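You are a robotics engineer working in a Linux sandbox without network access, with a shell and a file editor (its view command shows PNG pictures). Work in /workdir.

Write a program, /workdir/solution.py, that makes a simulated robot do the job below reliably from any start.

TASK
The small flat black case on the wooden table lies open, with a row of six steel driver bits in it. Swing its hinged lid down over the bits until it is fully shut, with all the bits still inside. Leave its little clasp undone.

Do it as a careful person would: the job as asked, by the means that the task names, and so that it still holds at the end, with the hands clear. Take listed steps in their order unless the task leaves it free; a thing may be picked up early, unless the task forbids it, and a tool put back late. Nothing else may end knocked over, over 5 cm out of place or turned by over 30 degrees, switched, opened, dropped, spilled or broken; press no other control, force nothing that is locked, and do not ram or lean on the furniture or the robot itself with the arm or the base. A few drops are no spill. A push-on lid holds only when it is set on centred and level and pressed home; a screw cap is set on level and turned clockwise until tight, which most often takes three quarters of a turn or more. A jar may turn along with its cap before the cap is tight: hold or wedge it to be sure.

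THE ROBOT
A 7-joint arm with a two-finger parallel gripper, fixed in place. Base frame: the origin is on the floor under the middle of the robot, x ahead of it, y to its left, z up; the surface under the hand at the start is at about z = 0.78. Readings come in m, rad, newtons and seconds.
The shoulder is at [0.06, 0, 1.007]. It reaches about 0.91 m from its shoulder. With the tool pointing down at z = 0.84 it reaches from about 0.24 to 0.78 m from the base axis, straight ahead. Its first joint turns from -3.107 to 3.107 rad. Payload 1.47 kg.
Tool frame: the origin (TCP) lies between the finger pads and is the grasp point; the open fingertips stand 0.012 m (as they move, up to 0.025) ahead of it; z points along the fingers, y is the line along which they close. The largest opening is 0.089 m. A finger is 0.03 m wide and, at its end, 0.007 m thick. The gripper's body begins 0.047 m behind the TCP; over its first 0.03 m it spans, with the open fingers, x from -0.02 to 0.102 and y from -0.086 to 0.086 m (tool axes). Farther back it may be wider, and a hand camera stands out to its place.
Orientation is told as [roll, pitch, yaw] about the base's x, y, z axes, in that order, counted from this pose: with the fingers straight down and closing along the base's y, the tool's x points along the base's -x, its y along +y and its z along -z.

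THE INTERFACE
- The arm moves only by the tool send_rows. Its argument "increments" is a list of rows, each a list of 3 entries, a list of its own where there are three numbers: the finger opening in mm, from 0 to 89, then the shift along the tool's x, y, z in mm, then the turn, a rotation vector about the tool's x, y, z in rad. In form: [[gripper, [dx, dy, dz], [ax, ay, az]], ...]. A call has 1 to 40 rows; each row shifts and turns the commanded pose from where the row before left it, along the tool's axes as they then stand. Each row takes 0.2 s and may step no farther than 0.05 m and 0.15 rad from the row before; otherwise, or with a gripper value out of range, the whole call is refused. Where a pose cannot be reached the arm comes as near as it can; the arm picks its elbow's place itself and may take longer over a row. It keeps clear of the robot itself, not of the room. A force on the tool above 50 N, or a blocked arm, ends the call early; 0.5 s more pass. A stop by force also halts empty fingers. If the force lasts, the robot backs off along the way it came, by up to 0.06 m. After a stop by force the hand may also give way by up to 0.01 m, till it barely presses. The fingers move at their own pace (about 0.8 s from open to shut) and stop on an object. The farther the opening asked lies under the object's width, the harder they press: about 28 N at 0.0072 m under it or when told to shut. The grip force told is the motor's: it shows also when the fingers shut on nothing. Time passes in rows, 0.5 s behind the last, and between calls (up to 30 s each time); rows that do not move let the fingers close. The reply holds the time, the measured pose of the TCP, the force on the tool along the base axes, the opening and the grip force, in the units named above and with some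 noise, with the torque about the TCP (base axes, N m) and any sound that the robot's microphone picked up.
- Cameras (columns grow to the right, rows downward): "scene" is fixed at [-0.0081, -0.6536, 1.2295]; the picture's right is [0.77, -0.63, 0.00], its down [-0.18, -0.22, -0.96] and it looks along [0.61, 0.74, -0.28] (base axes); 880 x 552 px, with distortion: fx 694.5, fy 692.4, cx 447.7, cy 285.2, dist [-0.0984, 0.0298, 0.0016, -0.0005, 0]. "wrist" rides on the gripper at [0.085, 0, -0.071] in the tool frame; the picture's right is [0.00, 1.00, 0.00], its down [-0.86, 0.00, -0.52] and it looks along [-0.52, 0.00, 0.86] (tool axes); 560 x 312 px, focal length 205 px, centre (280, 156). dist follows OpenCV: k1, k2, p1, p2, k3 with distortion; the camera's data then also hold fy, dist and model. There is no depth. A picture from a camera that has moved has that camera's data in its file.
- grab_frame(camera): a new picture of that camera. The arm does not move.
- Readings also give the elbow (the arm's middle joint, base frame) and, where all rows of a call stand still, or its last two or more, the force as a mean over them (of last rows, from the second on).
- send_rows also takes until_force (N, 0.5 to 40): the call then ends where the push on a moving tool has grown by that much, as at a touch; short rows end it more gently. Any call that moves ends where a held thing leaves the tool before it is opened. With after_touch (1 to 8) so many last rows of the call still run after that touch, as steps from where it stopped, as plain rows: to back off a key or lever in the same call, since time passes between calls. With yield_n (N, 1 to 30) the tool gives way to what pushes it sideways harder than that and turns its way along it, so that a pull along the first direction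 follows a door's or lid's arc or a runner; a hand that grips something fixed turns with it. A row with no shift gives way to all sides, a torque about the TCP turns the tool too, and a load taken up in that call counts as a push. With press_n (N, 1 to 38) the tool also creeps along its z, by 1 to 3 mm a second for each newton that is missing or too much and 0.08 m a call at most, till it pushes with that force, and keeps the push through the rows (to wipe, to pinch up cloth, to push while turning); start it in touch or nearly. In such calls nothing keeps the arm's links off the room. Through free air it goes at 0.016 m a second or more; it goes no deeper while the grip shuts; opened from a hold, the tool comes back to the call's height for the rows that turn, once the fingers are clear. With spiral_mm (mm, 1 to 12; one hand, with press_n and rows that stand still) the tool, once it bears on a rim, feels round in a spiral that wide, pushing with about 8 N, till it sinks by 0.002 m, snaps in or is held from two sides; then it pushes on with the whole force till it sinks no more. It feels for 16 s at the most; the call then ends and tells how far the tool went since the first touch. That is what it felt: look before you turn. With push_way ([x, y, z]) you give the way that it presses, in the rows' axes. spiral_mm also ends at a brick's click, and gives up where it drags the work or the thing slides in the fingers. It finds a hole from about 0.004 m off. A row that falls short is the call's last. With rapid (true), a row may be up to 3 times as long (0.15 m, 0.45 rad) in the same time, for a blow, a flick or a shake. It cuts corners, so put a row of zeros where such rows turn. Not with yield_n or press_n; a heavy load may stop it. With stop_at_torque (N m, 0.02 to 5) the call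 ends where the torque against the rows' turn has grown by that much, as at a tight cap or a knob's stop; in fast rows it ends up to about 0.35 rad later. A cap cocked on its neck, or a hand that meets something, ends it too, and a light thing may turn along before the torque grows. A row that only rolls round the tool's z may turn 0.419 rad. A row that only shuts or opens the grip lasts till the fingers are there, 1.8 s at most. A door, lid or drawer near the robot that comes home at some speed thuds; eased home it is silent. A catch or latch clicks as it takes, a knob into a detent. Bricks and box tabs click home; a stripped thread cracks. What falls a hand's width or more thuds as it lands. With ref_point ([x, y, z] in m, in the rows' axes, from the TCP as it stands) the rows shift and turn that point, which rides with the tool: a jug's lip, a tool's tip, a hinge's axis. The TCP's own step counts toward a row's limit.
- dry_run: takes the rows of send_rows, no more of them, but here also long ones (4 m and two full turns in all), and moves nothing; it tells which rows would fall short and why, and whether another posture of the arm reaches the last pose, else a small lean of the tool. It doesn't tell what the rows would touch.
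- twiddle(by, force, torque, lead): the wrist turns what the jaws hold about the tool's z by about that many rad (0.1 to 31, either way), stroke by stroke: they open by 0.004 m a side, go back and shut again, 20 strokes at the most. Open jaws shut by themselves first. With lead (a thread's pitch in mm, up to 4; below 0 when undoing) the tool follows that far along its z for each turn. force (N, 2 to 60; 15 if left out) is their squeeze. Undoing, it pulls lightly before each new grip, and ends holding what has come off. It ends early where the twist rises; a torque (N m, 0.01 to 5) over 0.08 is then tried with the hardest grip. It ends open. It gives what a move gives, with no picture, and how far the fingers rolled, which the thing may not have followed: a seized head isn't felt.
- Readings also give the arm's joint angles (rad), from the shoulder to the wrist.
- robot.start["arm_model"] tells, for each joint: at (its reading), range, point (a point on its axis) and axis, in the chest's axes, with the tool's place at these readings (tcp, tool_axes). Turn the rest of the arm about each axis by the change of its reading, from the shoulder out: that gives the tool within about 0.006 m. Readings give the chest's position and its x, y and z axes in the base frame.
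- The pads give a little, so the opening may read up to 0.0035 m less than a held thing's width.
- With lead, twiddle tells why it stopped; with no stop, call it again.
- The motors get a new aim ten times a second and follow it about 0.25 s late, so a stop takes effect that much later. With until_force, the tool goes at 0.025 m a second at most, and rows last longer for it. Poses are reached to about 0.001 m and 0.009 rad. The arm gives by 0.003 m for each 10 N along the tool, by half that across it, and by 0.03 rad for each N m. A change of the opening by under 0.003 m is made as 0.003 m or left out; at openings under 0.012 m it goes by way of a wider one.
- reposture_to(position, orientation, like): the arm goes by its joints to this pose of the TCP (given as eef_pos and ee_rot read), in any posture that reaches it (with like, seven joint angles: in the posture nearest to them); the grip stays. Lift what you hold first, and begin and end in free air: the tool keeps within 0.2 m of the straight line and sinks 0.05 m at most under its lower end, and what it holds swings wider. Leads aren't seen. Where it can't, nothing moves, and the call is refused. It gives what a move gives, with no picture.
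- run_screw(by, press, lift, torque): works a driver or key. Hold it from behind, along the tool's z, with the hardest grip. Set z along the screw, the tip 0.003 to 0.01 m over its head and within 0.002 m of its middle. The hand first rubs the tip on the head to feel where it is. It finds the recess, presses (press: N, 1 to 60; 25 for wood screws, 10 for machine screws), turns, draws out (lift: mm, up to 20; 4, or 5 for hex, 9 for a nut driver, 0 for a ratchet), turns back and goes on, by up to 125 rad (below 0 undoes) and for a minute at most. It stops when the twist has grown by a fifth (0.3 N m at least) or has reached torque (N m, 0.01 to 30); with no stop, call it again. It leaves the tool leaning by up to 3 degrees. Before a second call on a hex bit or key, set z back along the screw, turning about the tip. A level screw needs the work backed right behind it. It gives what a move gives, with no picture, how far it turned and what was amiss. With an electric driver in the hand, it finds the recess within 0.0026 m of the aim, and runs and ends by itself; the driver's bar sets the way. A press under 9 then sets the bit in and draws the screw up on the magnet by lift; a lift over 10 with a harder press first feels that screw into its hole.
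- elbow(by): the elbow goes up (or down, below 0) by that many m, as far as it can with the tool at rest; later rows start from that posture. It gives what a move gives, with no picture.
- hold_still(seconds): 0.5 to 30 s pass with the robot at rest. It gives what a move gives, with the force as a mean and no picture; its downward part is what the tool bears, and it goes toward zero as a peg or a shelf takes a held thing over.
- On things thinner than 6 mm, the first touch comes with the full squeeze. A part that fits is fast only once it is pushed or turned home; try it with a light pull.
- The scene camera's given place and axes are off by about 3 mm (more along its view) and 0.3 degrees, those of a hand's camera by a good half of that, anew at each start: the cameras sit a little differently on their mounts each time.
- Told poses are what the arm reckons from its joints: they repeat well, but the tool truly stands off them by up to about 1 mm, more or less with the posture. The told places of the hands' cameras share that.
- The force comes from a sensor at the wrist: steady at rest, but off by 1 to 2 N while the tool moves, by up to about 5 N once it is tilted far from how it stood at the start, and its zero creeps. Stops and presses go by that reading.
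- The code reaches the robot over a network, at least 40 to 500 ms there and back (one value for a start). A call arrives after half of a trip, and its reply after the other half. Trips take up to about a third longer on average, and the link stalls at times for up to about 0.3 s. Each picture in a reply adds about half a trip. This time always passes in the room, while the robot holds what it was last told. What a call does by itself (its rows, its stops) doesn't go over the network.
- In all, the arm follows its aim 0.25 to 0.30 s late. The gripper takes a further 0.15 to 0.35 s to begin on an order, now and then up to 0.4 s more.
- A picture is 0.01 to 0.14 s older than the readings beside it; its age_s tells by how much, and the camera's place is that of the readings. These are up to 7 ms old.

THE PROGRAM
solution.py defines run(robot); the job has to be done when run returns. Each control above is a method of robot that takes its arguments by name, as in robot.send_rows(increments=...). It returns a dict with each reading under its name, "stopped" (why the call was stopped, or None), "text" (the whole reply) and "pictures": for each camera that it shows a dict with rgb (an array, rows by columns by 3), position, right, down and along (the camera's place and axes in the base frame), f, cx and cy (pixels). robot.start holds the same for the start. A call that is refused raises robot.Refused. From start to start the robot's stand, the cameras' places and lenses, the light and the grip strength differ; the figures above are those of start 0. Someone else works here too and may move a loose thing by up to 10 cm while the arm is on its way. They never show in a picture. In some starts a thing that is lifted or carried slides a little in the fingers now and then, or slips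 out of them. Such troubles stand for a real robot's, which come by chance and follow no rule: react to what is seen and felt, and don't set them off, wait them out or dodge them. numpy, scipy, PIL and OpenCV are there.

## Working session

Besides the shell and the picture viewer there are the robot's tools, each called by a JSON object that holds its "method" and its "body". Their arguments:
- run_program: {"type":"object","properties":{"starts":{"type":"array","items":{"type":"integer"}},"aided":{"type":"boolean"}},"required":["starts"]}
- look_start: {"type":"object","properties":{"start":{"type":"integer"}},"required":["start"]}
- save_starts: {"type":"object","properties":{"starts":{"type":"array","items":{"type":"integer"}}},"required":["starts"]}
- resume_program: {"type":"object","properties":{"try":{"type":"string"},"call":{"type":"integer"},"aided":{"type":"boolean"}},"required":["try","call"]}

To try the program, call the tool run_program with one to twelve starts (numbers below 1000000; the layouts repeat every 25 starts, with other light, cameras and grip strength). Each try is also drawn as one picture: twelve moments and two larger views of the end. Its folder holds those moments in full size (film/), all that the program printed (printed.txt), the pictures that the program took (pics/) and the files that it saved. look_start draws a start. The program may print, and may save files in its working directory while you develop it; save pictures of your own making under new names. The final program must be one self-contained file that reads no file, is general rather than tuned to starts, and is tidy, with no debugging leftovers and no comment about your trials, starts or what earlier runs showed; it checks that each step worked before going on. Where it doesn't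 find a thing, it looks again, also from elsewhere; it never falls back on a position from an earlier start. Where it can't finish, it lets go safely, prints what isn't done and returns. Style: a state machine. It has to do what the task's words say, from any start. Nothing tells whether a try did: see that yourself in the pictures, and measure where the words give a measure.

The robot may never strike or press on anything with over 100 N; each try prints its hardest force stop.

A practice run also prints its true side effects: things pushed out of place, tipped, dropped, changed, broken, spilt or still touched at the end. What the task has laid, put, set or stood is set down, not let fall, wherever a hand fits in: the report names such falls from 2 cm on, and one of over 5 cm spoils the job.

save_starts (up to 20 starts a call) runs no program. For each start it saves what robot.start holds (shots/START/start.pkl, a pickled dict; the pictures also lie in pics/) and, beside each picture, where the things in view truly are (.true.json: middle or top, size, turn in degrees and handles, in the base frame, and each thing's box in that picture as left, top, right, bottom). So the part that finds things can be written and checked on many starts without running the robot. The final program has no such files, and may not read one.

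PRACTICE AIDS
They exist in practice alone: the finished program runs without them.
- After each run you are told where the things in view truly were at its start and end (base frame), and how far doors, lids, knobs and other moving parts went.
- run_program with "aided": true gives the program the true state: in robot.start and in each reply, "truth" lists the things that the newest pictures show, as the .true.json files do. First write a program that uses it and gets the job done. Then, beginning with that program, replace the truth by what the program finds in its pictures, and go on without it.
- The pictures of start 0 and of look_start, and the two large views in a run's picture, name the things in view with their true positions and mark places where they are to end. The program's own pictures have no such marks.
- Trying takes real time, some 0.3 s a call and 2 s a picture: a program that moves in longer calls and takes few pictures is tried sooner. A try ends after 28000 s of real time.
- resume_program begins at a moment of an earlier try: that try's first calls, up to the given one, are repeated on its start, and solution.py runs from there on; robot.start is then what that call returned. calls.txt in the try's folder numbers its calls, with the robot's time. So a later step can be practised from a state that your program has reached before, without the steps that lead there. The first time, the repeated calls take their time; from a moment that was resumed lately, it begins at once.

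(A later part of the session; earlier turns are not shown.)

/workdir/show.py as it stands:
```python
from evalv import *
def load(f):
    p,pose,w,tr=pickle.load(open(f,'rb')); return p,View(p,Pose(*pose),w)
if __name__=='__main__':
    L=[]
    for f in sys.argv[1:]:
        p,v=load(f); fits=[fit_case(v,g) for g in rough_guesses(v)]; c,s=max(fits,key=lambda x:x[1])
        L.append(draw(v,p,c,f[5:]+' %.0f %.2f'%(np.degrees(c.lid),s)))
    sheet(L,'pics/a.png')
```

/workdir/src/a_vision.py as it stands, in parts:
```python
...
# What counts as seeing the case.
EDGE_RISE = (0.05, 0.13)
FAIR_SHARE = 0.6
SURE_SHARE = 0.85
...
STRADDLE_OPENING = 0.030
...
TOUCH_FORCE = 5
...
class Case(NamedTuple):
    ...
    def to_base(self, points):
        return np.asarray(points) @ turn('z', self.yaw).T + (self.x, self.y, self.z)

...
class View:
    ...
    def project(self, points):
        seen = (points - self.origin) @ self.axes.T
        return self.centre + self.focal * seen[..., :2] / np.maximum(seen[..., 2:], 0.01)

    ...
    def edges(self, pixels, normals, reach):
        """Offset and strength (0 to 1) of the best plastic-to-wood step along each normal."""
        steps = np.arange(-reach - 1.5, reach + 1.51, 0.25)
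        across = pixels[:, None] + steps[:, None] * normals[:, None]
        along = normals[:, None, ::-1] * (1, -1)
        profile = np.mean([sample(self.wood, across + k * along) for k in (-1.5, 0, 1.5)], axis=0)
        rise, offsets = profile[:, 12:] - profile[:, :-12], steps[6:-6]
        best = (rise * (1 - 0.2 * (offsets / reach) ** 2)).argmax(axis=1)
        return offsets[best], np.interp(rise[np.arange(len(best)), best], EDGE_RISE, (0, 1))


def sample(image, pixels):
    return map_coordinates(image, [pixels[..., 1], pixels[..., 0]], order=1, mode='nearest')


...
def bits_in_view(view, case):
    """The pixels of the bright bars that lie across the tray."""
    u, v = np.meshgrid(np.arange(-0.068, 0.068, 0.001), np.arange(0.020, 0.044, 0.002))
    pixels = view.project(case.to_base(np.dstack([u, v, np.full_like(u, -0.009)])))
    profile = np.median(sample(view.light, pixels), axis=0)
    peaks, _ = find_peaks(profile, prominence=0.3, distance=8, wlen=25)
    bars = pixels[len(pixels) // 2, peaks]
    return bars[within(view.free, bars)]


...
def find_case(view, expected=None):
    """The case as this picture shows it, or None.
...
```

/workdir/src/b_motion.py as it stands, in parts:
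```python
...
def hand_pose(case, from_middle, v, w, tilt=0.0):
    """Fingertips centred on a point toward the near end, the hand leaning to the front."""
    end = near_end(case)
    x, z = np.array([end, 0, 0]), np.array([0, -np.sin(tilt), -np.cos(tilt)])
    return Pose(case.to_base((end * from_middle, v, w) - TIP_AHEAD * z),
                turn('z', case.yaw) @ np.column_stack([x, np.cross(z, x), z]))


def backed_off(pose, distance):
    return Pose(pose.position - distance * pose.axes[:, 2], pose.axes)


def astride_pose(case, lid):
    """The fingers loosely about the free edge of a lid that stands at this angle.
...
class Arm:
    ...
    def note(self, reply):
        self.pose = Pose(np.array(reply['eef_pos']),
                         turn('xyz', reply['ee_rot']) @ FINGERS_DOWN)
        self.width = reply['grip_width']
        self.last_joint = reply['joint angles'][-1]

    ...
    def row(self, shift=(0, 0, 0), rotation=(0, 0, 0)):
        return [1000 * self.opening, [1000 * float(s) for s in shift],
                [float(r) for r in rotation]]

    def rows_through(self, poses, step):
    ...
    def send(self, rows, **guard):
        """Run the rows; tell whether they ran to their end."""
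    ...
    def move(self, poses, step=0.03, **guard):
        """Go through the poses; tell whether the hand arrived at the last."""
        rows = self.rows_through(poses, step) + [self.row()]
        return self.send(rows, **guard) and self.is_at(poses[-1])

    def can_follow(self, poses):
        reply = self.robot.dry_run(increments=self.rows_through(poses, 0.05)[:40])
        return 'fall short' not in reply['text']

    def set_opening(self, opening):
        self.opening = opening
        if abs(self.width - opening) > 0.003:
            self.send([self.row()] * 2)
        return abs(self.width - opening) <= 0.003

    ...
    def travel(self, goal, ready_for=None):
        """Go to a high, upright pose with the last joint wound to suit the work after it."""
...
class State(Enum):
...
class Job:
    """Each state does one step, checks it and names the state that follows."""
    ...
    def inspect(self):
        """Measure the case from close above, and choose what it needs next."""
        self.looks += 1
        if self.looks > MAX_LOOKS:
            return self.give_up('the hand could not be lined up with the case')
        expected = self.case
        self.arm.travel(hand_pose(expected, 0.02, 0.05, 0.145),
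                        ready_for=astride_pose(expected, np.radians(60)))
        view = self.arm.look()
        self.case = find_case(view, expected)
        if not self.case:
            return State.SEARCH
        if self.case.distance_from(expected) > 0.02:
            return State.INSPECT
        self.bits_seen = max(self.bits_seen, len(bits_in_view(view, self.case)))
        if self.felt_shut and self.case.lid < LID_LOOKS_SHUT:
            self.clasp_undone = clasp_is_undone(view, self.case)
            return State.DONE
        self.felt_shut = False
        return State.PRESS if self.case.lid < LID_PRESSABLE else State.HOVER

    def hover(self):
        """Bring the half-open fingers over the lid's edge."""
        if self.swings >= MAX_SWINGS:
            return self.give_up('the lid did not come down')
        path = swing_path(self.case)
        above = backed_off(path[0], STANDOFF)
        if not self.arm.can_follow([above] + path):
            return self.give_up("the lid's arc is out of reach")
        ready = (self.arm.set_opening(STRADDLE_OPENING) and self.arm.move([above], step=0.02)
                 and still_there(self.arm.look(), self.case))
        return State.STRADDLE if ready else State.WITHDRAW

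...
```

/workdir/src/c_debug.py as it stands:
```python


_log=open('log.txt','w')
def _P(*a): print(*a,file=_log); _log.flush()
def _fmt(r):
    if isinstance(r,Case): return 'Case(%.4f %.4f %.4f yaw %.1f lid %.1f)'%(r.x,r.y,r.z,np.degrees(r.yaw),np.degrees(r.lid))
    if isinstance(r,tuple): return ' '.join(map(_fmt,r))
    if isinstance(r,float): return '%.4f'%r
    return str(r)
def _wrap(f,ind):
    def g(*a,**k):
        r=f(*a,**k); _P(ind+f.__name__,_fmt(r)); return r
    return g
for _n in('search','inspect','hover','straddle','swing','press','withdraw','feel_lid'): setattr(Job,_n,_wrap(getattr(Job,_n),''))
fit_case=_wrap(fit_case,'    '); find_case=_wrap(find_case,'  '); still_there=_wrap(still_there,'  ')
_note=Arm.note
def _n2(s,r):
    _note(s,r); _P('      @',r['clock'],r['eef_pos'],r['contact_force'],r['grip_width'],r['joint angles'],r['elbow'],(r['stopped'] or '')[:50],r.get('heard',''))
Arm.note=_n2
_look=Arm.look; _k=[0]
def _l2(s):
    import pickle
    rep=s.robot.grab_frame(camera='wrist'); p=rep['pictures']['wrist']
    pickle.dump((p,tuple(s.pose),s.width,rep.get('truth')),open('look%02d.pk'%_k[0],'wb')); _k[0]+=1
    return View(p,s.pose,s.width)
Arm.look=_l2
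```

{"method": "run_program", "body": {"starts": [1,3,6,13,14,17,19,24]}}

```text
start 1: the program ran to its end; ended at 46 s after 26 calls; force stops 0; side effects: none; picture: runs/009_start1/film.png
truly, at the start (base frame, m): bit case lid middle [0.573, 0.054, 0.836], turned to 100.0 degrees (shut 0.0, open 100.0); star driver bit middle [0.517, 0.105, 0.787], turned 96.0 degrees; cross driver bit middle [0.539, 0.104, 0.787], turned 92.0 degrees; bit case clasp middle [0.571, 0.154, 0.786], turned to 85.0 degrees (shut 0.0, open 85.0); flat driver bit middle [0.561, 0.102, 0.787], turned 88.0 degrees; ribbed bit case middle [0.572, 0.106, 0.789], turned 92.0 degrees; star driver bit middle [0.583, 0.107, 0.787], turned 96.0 degrees; cross driver bit middle [0.605, 0.106, 0.787], turned 92.0 degrees; flat driver bit middle [0.627, 0.104, 0.787], turned 88.0 degrees; chair-end toolbox latch middle [0.695, 0.055, 0.873], turned to 165.0 degrees (shut 0.0, open 165.0); drill box middle [0.722, 0.128, 0.846], turned 117.0 degrees
truly, at the end (base frame, m): bit case lid middle [0.573, 0.105, 0.803], turned to -0.0 degrees (shut 0.0, open 100.0); chair-end toolbox latch middle [0.695, 0.055, 0.873], turned to 165.0 degrees (shut 0.0, open 165.0); ribbed bit case middle [0.573, 0.107, 0.789], turned 92.0 degrees; bit case clasp middle [0.571, 0.154, 0.786], turned to 85.0 degrees (shut 0.0, open 85.0); drill box middle [0.722, 0.128, 0.846], turned 117.0 degrees; 8 mm chrome socket middle [0.711, 0.171, 0.807], turned 92.0 degrees; cloth tape roll middle [0.728, 0.097, 0.809], turned 90.0 degrees; 9 mm chrome socket middle [0.711, 0.192, 0.807], turned 92.0 degrees; 10 mm chrome socket middle [0.71, 0.213, 0.807], turned 92.0 degrees; cable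 clip bag middle [0.797, 0.09, 0.841], turned 179.0 degrees; rivet box middle [0.763, 0.179, 0.797], turned 85.0 degrees; large adjustable wrench jaw middle [0.716, -0.045, 0.796], slid to 0.032 (shut 0.0, open 0.044); screw box middle [0.803, 0.096, 0.802], turned -180.0 degrees; rubber mallet middle [0.907, 0.187, 0.828], turned 173.0 degrees; 19 mm impact socket middle [0.825, 0.147, 0.797], turned -175.0 degrees; medium adjustable wrench jaw middle [0.728, -0.141, 0.794], slid to 0.0208 (shut 0.0, open 0.035)
truly, parts that move: bit case lid turns from 0 (shut) to 100 (open) degrees: 100 at the start, -0 to 100 on the way, -0 at the end; bit case clasp turns from 0 (shut) to 85 (open) degrees: 85 at the start, 85 to 85 on the way, 85 at the end; chair-end toolbox latch turns from 0 (shut) to 165 (open) degrees: 165 at the start, 165 to 165 on the way, 165 at the end; large adjustable wrench jaw slides from 0 (shut) to 44 (open) mm: 32 at the start, 32 to 32 on the way, 32 at the end; large adjustable wrench worm turns from 0 (shut) to 2555 (open) degrees: 1858.1 at the start, 1858.1 to 1858.1 on the way, 1858.1 at the end; medium adjustable wrench jaw slides from 0 (shut) to 35 (open) mm: 20.8 at the start, 20.8 to 20.8 on the way, 20.8 at the end
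The lid is shut and the hand is clear.

start 3: the program ran to its end; ended at 47 s after 26 calls; force stops 0; side effects: none; picture: runs/009_start3/film.png
truly, at the start (base frame, m): bit case lid middle [0.573, -0.046, 0.836], turned to 100.0 degrees (shut 0.0, open 100.0); star driver bit middle [0.517, 0.005, 0.787], turned 96.0 degrees; cross driver bit middle [0.539, 0.004, 0.787], turned 92.0 degrees; flat driver bit middle [0.561, 0.002, 0.787], turned 88.0 degrees; ribbed bit case middle [0.572, 0.006, 0.789], turned 92.0 degrees; bit case clasp middle [0.571, 0.054, 0.786], turned to 85.0 degrees (shut 0.0, open 85.0); star driver bit middle [0.583, 0.007, 0.787], turned 96.0 degrees; chair-end toolbox latch middle [0.695, -0.045, 0.873], turned to 165.0 degrees (shut 0.0, open 165.0); cross driver bit middle [0.605, 0.006, 0.787], turned 92.0 degrees; flat driver bit middle [0.627, 0.004, 0.787], turned 88.0 degrees; drill box middle [0.722, 0.028, 0.846], turned 117.0 degrees; cloth tape roll middle [0.728, -0.003, 0.809], turned 90.0 degrees; large adjustable wrench jaw middle [0.716, -0.145, 0.796], slid to 0.032 (shut 0.0, open 0.044); cable clip bag middle [0.797, -0.01, 0.841], turned 179.0 degrees
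truly, at the end (base frame, m): bit case lid middle [0.573, 0.005, 0.803], turned to -0.0 degrees (shut 0.0, open 100.0); chair-end toolbox latch middle [0.695, -0.045, 0.873], turned to 165.0 degrees (shut 0.0, open 165.0); ribbed bit case middle [0.573, 0.007, 0.789], turned 92.0 degrees; bit case clasp middle [0.571, 0.054, 0.786], turned to 85.0 degrees (shut 0.0, open 85.0); drill box middle [0.722, 0.028, 0.846], turned 117.0 degrees; 8 mm chrome socket middle [0.711, 0.071, 0.807], turned 92.0 degrees; cloth tape roll middle [0.728, -0.003, 0.809], turned 90.0 degrees; 9 mm chrome socket middle [0.711, 0.092, 0.807], turned 92.0 degrees; 10 mm chrome socket middle [0.71, 0.113, 0.807], turned 92.0 degrees; 11 mm chrome socket middle [0.709, 0.134, 0.807], turned 92.0 degrees; cable clip bag middle [0.797, -0.01, 0.841], turned 179.0 degrees; rivet box middle [0.763, 0.079, 0.797], turned 85.0 degrees; screw box middle [0.803, -0.004, 0.802], turned -180.0 degrees; rubber mallet middle [0.907, 0.087, 0.828], turned 173.0 degrees; 19 mm impact socket middle [0.825, 0.047, 0.797], turned -175.0 degrees; medium adjustable wrench jaw middle [0.728, -0.241, 0.794], slid to 0.0208 (shut 0.0, open 0.035)
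truly, parts that move: bit case lid turns from 0 (shut) to 100 (open) degrees: 100 at the start, -0 to 100 on the way, -0 at the end; bit case clasp turns from 0 (shut) to 85 (open) degrees: 85 at the start, 85 to 85 on the way, 85 at the end; chair-end toolbox latch turns from 0 (shut) to 165 (open) degrees: 165 at the start, 165 to 165 on the way, 165 at the end; large adjustable wrench jaw slides from 0 (shut) to 44 (open) mm: 32 at the start, 32 to 32 on the way, 32 at the end; medium adjustable wrench jaw slides from 0 (shut) to 35 (open) mm: 20.8 at the start, 20.8 to 20.8 on the way, 20.8 at the end
The lid is shut and the hand is clear.

start 6: the program ran to its end; ended at 61 s after 28 calls; force stops 0; side effects: none; picture: runs/009_start6/film.png
truly, at the start (base frame, m): bit case lid middle [0.573, -0.046, 0.836], turned to 100.0 degrees (shut 0.0, open 100.0)
truly, at the end (base frame, m): bit case lid middle [0.572, 0.005, 0.803], turned to -0.0 degrees (shut 0.0, open 100.0); chair-end toolbox latch middle [0.695, -0.046, 0.873], turned to 165.0 degrees (shut 0.0, open 165.0); ribbed bit case middle [0.572, 0.006, 0.789], turned 92.0 degrees; bit case clasp middle [0.571, 0.054, 0.786], turned to 85.0 degrees (shut 0.0, open 85.0); drill box middle [0.722, 0.028, 0.846], turned 117.0 degrees; 8 mm chrome socket middle [0.711, 0.071, 0.807], turned 92.0 degrees; cloth tape roll middle [0.728, -0.003, 0.809], turned 90.0 degrees; 9 mm chrome socket middle [0.711, 0.092, 0.807], turned 92.0 degrees; 10 mm chrome socket middle [0.71, 0.113, 0.807], turned 92.0 degrees; cable clip bag middle [0.797, -0.01, 0.841], turned 179.0 degrees; rivet box middle [0.763, 0.079, 0.797], turned 85.0 degrees; screw box middle [0.803, -0.004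, 0.802], turned -180.0 degrees; rubber mallet middle [0.907, 0.086, 0.828], turned 173.0 degrees; 19 mm impact socket middle [0.825, 0.047, 0.797], turned -175.0 degrees; medium adjustable wrench jaw middle [0.728, -0.242, 0.794], slid to 0.0208 (shut 0.0, open 0.035); combination pliers arm middle [0.889, 0.052, 0.811], turned to 0.0 degrees (shut 0.0, open 38.0)
truly, parts that move: bit case lid turns from 0 (shut) to 100 (open) degrees: 100 at the start, -0 to 100 on the way, -0 at the end; bit case clasp turns from 0 (shut) to 85 (open) degrees: 85 at the start, 85 to 85 on the way, 85 at the end; chair-end toolbox latch turns from 0 (shut) to 165 (open) degrees: 165 at the start, 165 to 165 on the way, 165 at the end; medium adjustable wrench jaw slides from 0 (shut) to 35 (open) mm: 20.8 at the start, 20.8 to 20.8 on the way, 20.8 at the end; combination pliers arm turns from 0 (shut) to 38 (open) degrees: 0 at the start, 0 to 0 on the way, 0 at the end
The lid is shut and the hand is clear.

start 13: the program ran to its end; ended at 50 s after 26 calls; force stops 0; side effects: none; picture: runs/009_start13/film.png
truly, at the start (base frame, m): bit case lid middle [0.573, 0.004, 0.836], turned to 100.0 degrees (shut 0.0, open 100.0); rag middle [0.621, 0.443, 0.793], its own corners [[0.597, 0.382, 0.781], [0.498, 0.485, 0.794], [0.596, 0.465, 0.805], [0.755, 0.374, 0.781]], 27% lying open; bit case clasp middle [0.571, 0.104, 0.786], turned to 85.0 degrees (shut 0.0, open 85.0)
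truly, at the end (base frame, m): bit case lid middle [0.573, 0.055, 0.803], turned to -0.0 degrees (shut 0.0, open 100.0); chair-end toolbox latch middle [0.695, 0.004, 0.873], turned to 165.0 degrees (shut 0.0, open 165.0); ribbed bit case middle [0.573, 0.056, 0.789], turned 92.0 degrees; bit case clasp middle [0.572, 0.104, 0.786], turned to 85.0 degrees (shut 0.0, open 85.0); drill box middle [0.722, 0.078, 0.846], turned 117.0 degrees; 8 mm chrome socket middle [0.711, 0.121, 0.807], turned 92.0 degrees; cloth tape roll middle [0.728, 0.047, 0.809], turned 90.0 degrees; 9 mm chrome socket middle [0.711, 0.142, 0.807], turned 92.0 degrees; 10 mm chrome socket middle [0.71, 0.163, 0.807], turned 92.0 degrees; 11 mm chrome socket middle [0.709, 0.184, 0.807], turned 92.0 degrees; socket rail middle [0.71, 0.163, 0.792], turned 92.0 degrees; cable clip bag middle [0.797, 0.04, 0.841], turned 179.0 degrees; rivet box middle [0.763, 0.129, 0.797], turned 85.0 degrees; screw box middle [0.803, 0.046, 0.802], turned -180.0 degrees; rubber mallet middle [0.907, 0.136, 0.828], turned 173.0 degrees; 19 mm impact socket middle [0.825, 0.097, 0.797], turned -175.0 degrees
truly, parts that move: bit case lid turns from 0 (shut) to 100 (open) degrees: 100 at the start, -0 to 100 on the way, -0 at the end; bit case clasp turns from 0 (shut) to 85 (open) degrees: 85 at the start, 85 to 85 on the way, 85 at the end; chair-end toolbox latch turns from 0 (shut) to 165 (open) degrees: 165 at the start, 165 to 165 on the way, 165 at the end
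The lid is shut and the hand is clear.

start 14: the program ran to its end; ended at 58 s after 28 calls; force stops 0; side effects: none; picture: runs/009_start14/film.png
truly, at the start (base frame, m): bit case lid middle [0.573, 0.054, 0.836], turned to 100.0 degrees (shut 0.0, open 100.0); medium adjustable wrench jaw middle [0.728, -0.141, 0.794], slid to 0.0208 (shut 0.0, open 0.035); medium adjustable wrench worm middle [0.752, -0.154, 0.793], turned to 1509.7 degrees (shut 0.0, open 2555.0); large adjustable wrench jaw middle [0.716, -0.045, 0.796], slid to 0.032 (shut 0.0, open 0.044); large adjustable wrench worm middle [0.744, -0.067, 0.796], turned to 1858.1 degrees (shut 0.0, open 2555.0)
truly, at the end (base frame, m): bit case lid middle [0.573, 0.105, 0.803], turned to -0.0 degrees (shut 0.0, open 100.0); chair-end toolbox latch middle [0.695, 0.055, 0.873], turned to 165.0 degrees (shut 0.0, open 165.0); ribbed bit case middle [0.573, 0.107, 0.789], turned 92.0 degrees; bit case clasp middle [0.572, 0.154, 0.786], turned to 85.0 degrees (shut 0.0, open 85.0); drill box middle [0.722, 0.128, 0.846], turned 117.0 degrees; 8 mm chrome socket middle [0.711, 0.171, 0.807], turned 92.0 degrees; cloth tape roll middle [0.728, 0.097, 0.809], turned 90.0 degrees; 9 mm chrome socket middle [0.711, 0.192, 0.807], turned 92.0 degrees; 10 mm chrome socket middle [0.71, 0.213, 0.807], turned 92.0 degrees; 11 mm chrome socket middle [0.709, 0.234, 0.807], turned 92.0 degrees; cable clip bag middle [0.797, 0.09, 0.841], turned 179.0 degrees; rivet box middle [0.763, 0.179, 0.797], turned 85.0 degrees; large adjustable wrench jaw middle [0.716, -0.045, 0.796], slid to 0.032 (shut 0.0, open 0.044); screw box middle [0.803, 0.096, 0.802], turned -180.0 degrees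; large adjustable wrench worm middle [0.744, -0.067, 0.796], turned to 1858.1 degrees (shut 0.0, open 2555.0); rubber mallet middle [0.907, 0.187, 0.828], turned 173.0 degrees
truly, parts that move: bit case lid turns from 0 (shut) to 100 (open) degrees: 100 at the start, -0 to 100 on the way, -0 at the end; medium adjustable wrench jaw slides from 0 (shut) to 35 (open) mm: 20.8 at the start, 20.8 to 20.8 on the way, 20.8 at the end; medium adjustable wrench worm turns from 0 (shut) to 2555 (open) degrees: 1509.7 at the start, 1509.7 to 1509.7 on the way, 1509.7 at the end; large adjustable wrench jaw slides from 0 (shut) to 44 (open) mm: 32 at the start, 32 to 32 on the way, 32 at the end; large adjustable wrench worm turns from 0 (shut) to 2555 (open) degrees: 1858.1 at the start, 1858.1 to 1858.1 on the way, 1858.1 at the end; bit case clasp turns from 0 (shut) to 85 (open) degrees: 85 at the start, 85 to 85 on the way, 85 at the end; chair-end toolbox latch turns from 0 (shut) to 165 (open) degrees: 165 at the start, 165 to 165 on the way, 165 at the end
The lid is shut and the hand is clear.

start 17: the program ran to its end; ended at 49 s after 26 calls; force stops 0; side effects: none; picture: runs/009_start17/film.png
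truly, at the start (base frame, m): bit case lid middle [0.573, 0.004, 0.836], turned to 100.0 degrees (shut 0.0, open 100.0); star driver bit middle [0.517, 0.055, 0.787], turned 96.0 degrees
truly, at the end (base frame, m): bit case lid middle [0.573, 0.055, 0.803], turned to -0.0 degrees (shut 0.0, open 100.0); chair-end toolbox latch middle [0.695, 0.005, 0.873], turned to 165.0 degrees (shut 0.0, open 165.0); ribbed bit case middle [0.573, 0.057, 0.789], turned 92.0 degrees; bit case clasp middle [0.571, 0.104, 0.786], turned to 85.0 degrees (shut 0.0, open 85.0); drill box middle [0.722, 0.078, 0.846], turned 117.0 degrees; 8 mm chrome socket middle [0.711, 0.121, 0.807], turned 92.0 degrees; cloth tape roll middle [0.728, 0.047, 0.809], turned 90.0 degrees; 9 mm chrome socket middle [0.711, 0.142, 0.807], turned 92.0 degrees; 10 mm chrome socket middle [0.71, 0.163, 0.807], turned 92.0 degrees; cable clip bag middle [0.797, 0.04, 0.841], turned 179.0 degrees; rivet box middle [0.763, 0.129, 0.797], turned 85.0 degrees; screw box middle [0.803, 0.046, 0.802], turned -180.0 degrees; rubber mallet middle [0.907, 0.137, 0.828], turned 173.0 degrees; 19 mm impact socket middle [0.825, 0.097, 0.797], turned -175.0 degrees; medium adjustable wrench jaw middle [0.728, -0.191, 0.794], slid to 0.0208 (shut 0.0, open 0.035); combination pliers arm middle [0.889, 0.102, 0.811], turned to 0.0 degrees (shut 0.0, open 38.0)
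truly, parts that move: bit case lid turns from 0 (shut) to 100 (open) degrees: 100 at the start, -0 to 100 on the way, -0 at the end; bit case clasp turns from 0 (shut) to 85 (open) degrees: 85 at the start, 85 to 85 on the way, 85 at the end; chair-end toolbox latch turns from 0 (shut) to 165 (open) degrees: 165 at the start, 165 to 165 on the way, 165 at the end; medium adjustable wrench jaw slides from 0 (shut) to 35 (open) mm: 20.8 at the start, 20.8 to 20.8 on the way, 20.8 at the end; combination pliers arm turns from 0 (shut) to 38 (open) degrees: 0 at the start, 0 to 0 on the way, 0 at the end
The lid is shut and the hand is clear.

start 19: the program ran to its end; ended at 60 s after 28 calls; force stops 0; side effects: none; picture: runs/009_start19/film.png
truly, at the start (base frame, m): bit case lid middle [0.573, 0.004, 0.836], turned to 100.0 degrees (shut 0.0, open 100.0); star driver bit middle [0.517, 0.055, 0.787], turned 96.0 degrees; chair-end toolbox latch middle [0.695, 0.005, 0.873], turned to 165.0 degrees (shut 0.0, open 165.0); cross driver bit middle [0.539, 0.054, 0.787], turned 92.0 degrees; flat driver bit middle [0.561, 0.052, 0.787], turned 88.0 degrees; ribbed bit case middle [0.572, 0.056, 0.789], turned 92.0 degrees; star driver bit middle [0.583, 0.057, 0.787], turned 96.0 degrees; cross driver bit middle [0.605, 0.056, 0.787], turned 92.0 degrees; flat driver bit middle [0.627, 0.054, 0.787], turned 88.0 degrees; large adjustable wrench jaw middle [0.716, -0.095, 0.796], slid to 0.032 (shut 0.0, open 0.044); bit case clasp middle [0.571, 0.104, 0.786], turned to 85.0 degrees (shut 0.0, open 85.0); medium adjustable wrench jaw middle [0.728, -0.191, 0.794], slid to 0.0208 (shut 0.0, open 0.035); large adjustable wrench worm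 middle [0.744, -0.117, 0.796], turned to 1858.1 degrees (shut 0.0, open 2555.0); drill box middle [0.722, 0.078, 0.846], turned 117.0 degrees; cloth tape roll middle [0.728, 0.047, 0.809], turned 90.0 degrees
truly, at the end (base frame, m): bit case lid middle [0.573, 0.055, 0.803], turned to -0.0 degrees (shut 0.0, open 100.0); chair-end toolbox latch middle [0.695, 0.005, 0.873], turned to 165.0 degrees (shut 0.0, open 165.0); ribbed bit case middle [0.573, 0.057, 0.789], turned 92.0 degrees; bit case clasp middle [0.572, 0.104, 0.786], turned to 85.0 degrees (shut 0.0, open 85.0); drill box middle [0.722, 0.078, 0.846], turned 117.0 degrees; 8 mm chrome socket middle [0.711, 0.121, 0.807], turned 92.0 degrees; cloth tape roll middle [0.728, 0.047, 0.809], turned 90.0 degrees; 9 mm chrome socket middle [0.711, 0.142, 0.807], turned 92.0 degrees; 10 mm chrome socket middle [0.71, 0.163, 0.807], turned 92.0 degrees; 11 mm chrome socket middle [0.709, 0.184, 0.807], turned 92.0 degrees; cable clip bag middle [0.797, 0.04, 0.841], turned 179.0 degrees; rivet box middle [0.763, 0.129, 0.797], turned 85.0 degrees; screw box middle [0.803, 0.046, 0.802], turned -180.0 degrees; rubber mallet middle [0.907, 0.137, 0.828], turned 173.0 degrees; 19 mm impact socket middle [0.825, 0.097, 0.797], turned -175.0 degrees; medium adjustable wrench jaw middle [0.728, -0.191, 0.794], slid to 0.0208 (shut 0.0, open 0.035)
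truly, parts that move: bit case lid turns from 0 (shut) to 100 (open) degrees: 100 at the start, -0 to 100 on the way, -0 at the end; chair-end toolbox latch turns from 0 (shut) to 165 (open) degrees: 165 at the start, 165 to 165 on the way, 165 at the end; large adjustable wrench jaw slides from 0 (shut) to 44 (open) mm: 32 at the start, 32 to 32 on the way, 32 at the end; bit case clasp turns from 0 (shut) to 85 (open) degrees: 85 at the start, 85 to 85 on the way, 85 at the end; medium adjustable wrench jaw slides from 0 (shut) to 35 (open) mm: 20.8 at the start, 20.8 to 20.8 on the way, 20.8 at the end; large adjustable wrench worm turns from 0 (shut) to 2555 (open) degrees: 1858.1 at the start, 1858.1 to 1858.1 on the way, 1858.1 at the end
The lid is shut and the hand is clear.

start 24: the program ran to its end; ended at 45 s after 26 calls; force stops 0; side effects: none; picture: runs/009_start24/film.png
truly, at the start (base frame, m): bit case lid middle [0.573, 0.004, 0.836], turned to 100.0 degrees (shut 0.0, open 100.0); star driver bit middle [0.517, 0.055, 0.787], turned 96.0 degrees; bit case clasp middle [0.571, 0.104, 0.786], turned to 85.0 degrees (shut 0.0, open 85.0); cross driver bit middle [0.539, 0.054, 0.787], turned 92.0 degrees; flat driver bit middle [0.561, 0.052, 0.787], turned 88.0 degrees; ribbed bit case middle [0.572, 0.056, 0.789], turned 92.0 degrees; star driver bit middle [0.583, 0.057, 0.787], turned 96.0 degrees; cross driver bit middle [0.605, 0.056, 0.787], turned 92.0 degrees; chair-end toolbox latch middle [0.695, 0.005, 0.873], turned to 165.0 degrees (shut 0.0, open 165.0); flat driver bit middle [0.627, 0.054, 0.787], turned 88.0 degrees; drill box middle [0.722, 0.078, 0.846], turned 117.0 degrees; cloth tape roll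 middle [0.728, 0.047, 0.809], turned 90.0 degrees; rivet box middle [0.763, 0.129, 0.797], turned 85.0 degrees; cable clip bag middle [0.797, 0.04, 0.841], turned 179.0 degrees; rubber mallet middle [0.907, 0.137, 0.828], turned 173.0 degrees; rag middle [0.621, 0.444, 0.793], its own corners [[0.597, 0.382, 0.781], [0.498, 0.485, 0.794], [0.596, 0.465, 0.805], [0.755, 0.375, 0.781]], 27% lying open
truly, at the end (base frame, m): bit case lid middle [0.573, 0.055, 0.803], turned to -0.0 degrees (shut 0.0, open 100.0); chair-end toolbox latch middle [0.695, 0.005, 0.873], turned to 165.0 degrees (shut 0.0, open 165.0); ribbed bit case middle [0.573, 0.057, 0.789], turned 92.0 degrees; bit case clasp middle [0.572, 0.104, 0.786], turned to 85.0 degrees (shut 0.0, open 85.0); drill box middle [0.722, 0.078, 0.846], turned 117.0 degrees; cloth tape roll middle [0.728, 0.047, 0.809], turned 90.0 degrees; 9 mm chrome socket middle [0.711, 0.142, 0.807], turned 92.0 degrees; 10 mm chrome socket middle [0.71, 0.163, 0.807], turned 92.0 degrees; cable clip bag middle [0.797, 0.04, 0.841], turned 179.0 degrees; rivet box middle [0.763, 0.129, 0.797], turned 85.0 degrees; screw box middle [0.803, 0.046, 0.802], turned -180.0 degrees; rubber mallet middle [0.907, 0.137, 0.828], turned 173.0 degrees; 19 mm impact socket middle [0.825, 0.097, 0.797], turned -175.0 degrees; medium adjustable wrench jaw middle [0.728, -0.191, 0.794], slid to 0.0208 (shut 0.0, open 0.035); combination pliers arm middle [0.889, 0.102, 0.811], turned to 0.0 degrees (shut 0.0, open 38.0); medium adjustable wrench worm middle [0.752, -0.204, 0.793], turned to 1509.7 degrees (shut 0.0, open 2555.0)
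truly, parts that move: bit case lid turns from 0 (shut) to 100 (open) degrees: 100 at the start, -0 to 100 on the way, -0 at the end; bit case clasp turns from 0 (shut) to 85 (open) degrees: 85 at the start, 85 to 85 on the way, 85 at the end; chair-end toolbox latch turns from 0 (shut) to 165 (open) degrees: 165 at the start, 165 to 165 on the way, 165 at the end; medium adjustable wrench jaw slides from 0 (shut) to 35 (open) mm: 20.8 at the start, 20.8 to 20.8 on the way, 20.8 at the end; combination pliers arm turns from 0 (shut) to 38 (open) degrees: 0 at the start, 0 to 0 on the way, 0 at the end; medium adjustable wrench worm turns from 0 (shut) to 2555 (open) degrees: 1509.7 at the start, 1509.7 to 1509.7 on the way, 1509.7 at the end
The lid is shut and the hand is clear.
```

```bash
cd /workdir; python3 evl.py 0 'runs/00[89]*/*.pk'; python3 evl.py 3 'runs/00[89]*/*.pk'; grep -h feel_lid runs/009*/log.txt | awk '{printf "%s ",$2}'; grep -h -o "thud" runs/009*/log.txt | wc -l
cat > bits.py <<'E'
from show import *
for k in (1,5):
  for f in sorted(glob.glob(f'runs/00[89]*/look0{k}.pk')):
    p,view=load(f); case=find_case(view)
    u, v = np.meshgrid(np.arange(-0.068, 0.068, 0.001), np.arange(0.020, 0.044, 0.002))
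    pixels = view.project(case.to_base(np.dstack([u, v, np.full_like(u, -0.009)])))
    pk,pr=find_peaks(np.median(sample(view.light, pixels), axis=0), prominence=0.02, distance=8, wlen=25)
    print(k,np.sort(pr['prominences'])[::-1][[5,6] if k==1 and len(pk)>6 else [5] if k==1 else [0]].round(2),end='; ')
E
python3 bits.py
```

```text
dx dy dz yaw lid share good bad bits clasp
0 10 min [ 1.47 -4.96 -5.2   0.58 96.29  0.96  0.97  0.35  6.    1.  ]
     max [  5.88   0.4   -1.21   2.49 100.07   1.     1.     0.65   6.     1.  ]
1 10 min [-0.94 -3.81 -5.68  1.35 99.13  0.97  0.97  0.    6.    1.  ]
     max [  3.49  -0.1    1.37   1.89 100.22   1.     1.     0.66   6.     1.  ]
2 10 min [-0.87 -3.19 -4.9   0.98 98.5   0.97  0.    0.    3.    1.  ]
     max [  3.44   0.63  -0.86   1.75 100.25   1.     0.     0.     4.     1.  ]
3 10 min [-1.07 -3.39 -5.87  1.02 98.6   0.9   0.    0.    2.    1.  ]
     max [  3.26   1.31  -0.21   1.4  100.63   1.     0.     0.     2.     1.  ]
4 10 min [-1.69 -2.71 -4.24  1.11  0.    0.92  0.92  0.65  0.    1.  ]
     max [2.29 0.53 0.71 1.92 1.19 1.   1.   0.71 0.   1.  ]
5 10 min [-0.72 -2.6  -4.23  1.06  0.    0.88  0.88  0.64  0.    1.  ]
     max [3.15 0.89 0.59 1.91 1.4  0.99 0.99 0.71 0.   1.  ]
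dx dy dz yaw lid share good bad bits clasp
0 30 min [ 1.03 -5.04 -4.35 -0.1  65.75  0.8   0.8   0.4   6.    1.  ]
     max [  6.43   0.47  -1.05   3.53 100.48   0.99   0.99   0.79   6.     1.  ]
1 30 min [-0.83 -3.95 -6.29  1.31 98.16  0.88  0.89  0.31  6.    1.  ]
     max [  3.86   0.03   0.86   2.41 100.91   0.99   0.99   0.75   6.     1.  ]
2 30 min [-1.36 -3.71 -4.78  0.75 97.61  0.76  0.    0.    3.    1.  ]
     max [  3.62   0.26   0.39   2.05 100.21   1.     0.     0.     3.     1.  ]
3 30 min [-1.25 -3.61 -5.78  0.82 97.04  0.79  0.    0.    2.    1.  ]
     max [  3.28   1.25   0.38   2.21 100.81   0.99   0.     0.     2.     1.  ]
4 30 min [-1.74 -2.87 -4.16  0.84  0.    0.81  0.81  0.59  0.    1.  ]
     max [3.2  0.58 0.91 1.81 6.08 0.99 0.99 0.7  1.   1.  ]
5 30 min [-0.72 -2.72 -4.26  0.92  0.    0.76  0.76  0.53  0.    1.  ]
     max [3.39 0.83 1.45 2.21 1.96 0.99 0.98 0.7  0.   1.  ]
0.0094 0.0091 0.0089 0.0089 0.0085 0.0087 0.0094 0.0094 0.0091 0.0092 0.0096 0.0097 0.0092 0.0094 0.0093 0.0093 8
1 [0.88 0.04]; 1 [1.02 0.03]; 1 [1.65 0.03]; 1 [1.1  0.05]; 1 [1.69 0.04]; 1 [1.47 0.03]; 1 [1.46 0.06]; 1 [1.57 0.03]; 1 [0.97 0.09]; 1 [0.9  0.05]; 5 [0.18]; 5 [0.26]; 5 [0.2]; 5 [0.27]; 5 [0.22]; 5 [0.26]; 5 [0.27]; 5 [0.23]; 5 [0.27]; 5 [0.22]; 
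```

```bash
cd /workdir; python3 - <<'E'
def edit(f,pairs):
    s=open(f).read()
    for a,b in pairs:
        assert s.count(a)==1,(a,s.count(a)); s=s.replace(a,b)
    open(f,'w').write(s)
edit('src/a_vision.py',[("prominence=0.3","prominence=BIT_GLEAM"),
("EDGE_RISE = (0.05, 0.13)\n","EDGE_RISE = (0.05, 0.13)  # from no edge to a clear one\nEDGE_BLEED = 0.5  # pixels by which the wood's colour spreads over the dark plastic\nBIT_GLEAM = 0.45  # log brightness of a bit over the lining\n"),
("across = pixels[:, None] + steps[:, None] * normals[:, None]","across = pixels[:, None] + (steps[:, None] - EDGE_BLEED) * normals[:, None]")])
edit('src/b_motion.py',[("""        self.arm.travel(hand_pose(expected, 0.02, 0.05, 0.145),
                        ready_for=astride_pose(expected, np.radians(60)))
""","""        if not self.arm.travel(hand_pose(expected, 0.02, 0.05, 0.145),
                               ready_for=astride_pose(expected, np.radians(60))):
            return State.SEARCH
"""),
("""        ready = (self.arm.set_opening(STRADDLE_OPENING) and self.arm.move([above], step=0.02)
""","""        ready = (self.arm.set_opening(STRADDLE_OPENING)
                 and self.arm.move([above], step=0.01, until_force=TOUCH_FORCE)
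"""),
("self.rows_through(poses, 0.05)[:40])","self.rows_through(poses, 0.045))")])
E
python3 evl.py 0 'runs/00[89]*/*.pk'
cat > src/d_harness.py <<'E'


# test harness: moves the case behind the state machine's back
_SC={0.4525:('search',1,[(-0.07,0.07,20)]),0.3633:('inspect',1,[(-0.02,0.045,0),(-0.03,0.05,-25)]),0.3938:('hover',1,[(-0.10,0.0,0)]),
     0.3885:('inspect',1,[(-0.092,0,0),(-0.092,-0.04,0)]),0.4367:('hover',1,[(0.0,0.03,0),(0.015,0.08,12)]),
     0.4371:('search',1,[(-0.07,0.07,0),(-0.07,0.07,45),(-0.07,0.07,80)]),0.4369:('inspect',2,None)}
def _drag(job,way):
    a,c=job.arm,job.case; home,op=a.pose,a.opening
    if way is None:
        a.set_opening(0); a.move([hand_pose(c,0.02,0.04,0.05)]); a.move([hand_pose(c,0.02,0.04,0.0)],step=0.002,until_force=3)
        a.note(a.robot.send_rows(increments=[a.row((0.003,0.003,0))]*16,press_n=4)); a.move([backed_off(a.pose,0.06),home]); a.set_opening(op); return
    a.set_opening(0.03); s=astride_pose(c,c.lid)
    a.move([backed_off(s,0.04)]); a.move([s,hand_pose(c,0.04,-0.005,0.055)],step=0.005)
    a.opening=0.004; a.send([a.row()]*3)
    a.move([hand_pose(c._replace(x=c.x+dx,y=c.y+dy,yaw=c.yaw+np.radians(r)),0.04,-0.005,0.055) for dx,dy,r in way],step=0.005)
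    a.set_opening(0.03); a.move([backed_off(a.pose,0.07)],step=0.01); a.move([backed_off(home,0.02),home]); a.set_opening(op)
def run(robot):
    st,n,way=_SC[robot.start['eef_pos'][0]]; orig=getattr(Job,st); cnt=[0]
    def hooked(job):
        r=orig(job); cnt[0]+=1
        if cnt[0]==n: _P('== DRAG',way); _drag(job,way); _P('== END')
        return r
    setattr(Job,st,hooked); Job(robot).run()
E
cat src/a_vision.py src/b_motion.py src/c_debug.py src/d_harness.py > solution.py
```

```text
dx dy dz yaw lid share good bad bits clasp
0 10 min [-0.01 -4.23 -3.4   0.84 97.23  0.98  0.98  0.38  6.    1.  ]
     max [  4.28   1.27   0.63   2.62 100.81   1.     1.     0.67   6.     1.  ]
1 10 min [-1.46 -3.43 -4.09  1.41 99.27  0.97  0.97  0.    6.    1.  ]
     max [  2.94   0.27   2.66   1.93 100.33   1.     1.     0.67   6.     1.  ]
2 10 min [-1.57 -3.21 -4.05  0.97 98.87  0.98  0.    0.    3.    1.  ]
     max [  2.63   0.49   0.02   1.71 100.48   1.     0.     0.     4.     1.  ]
3 10 min [-1.82 -3.32 -4.98  0.99 98.7   0.95  0.    0.    2.    1.  ]
     max [  2.61   1.13   1.07   1.4  100.68   1.     0.     0.     2.     1.  ]
4 10 min [-2.37 -2.66 -1.98  1.12  0.    0.92  0.92  0.64  0.    1.  ]
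     max [1.55 0.6  2.54 1.95 2.59 0.99 0.99 0.71 0.   1.  ]
5 10 min [-1.49 -2.5  -1.76  1.12  0.    0.91  0.91  0.63  0.    1.  ]
     max [2.34 1.01 3.09 1.92 2.41 0.99 0.99 0.71 0.   1.  ]
```

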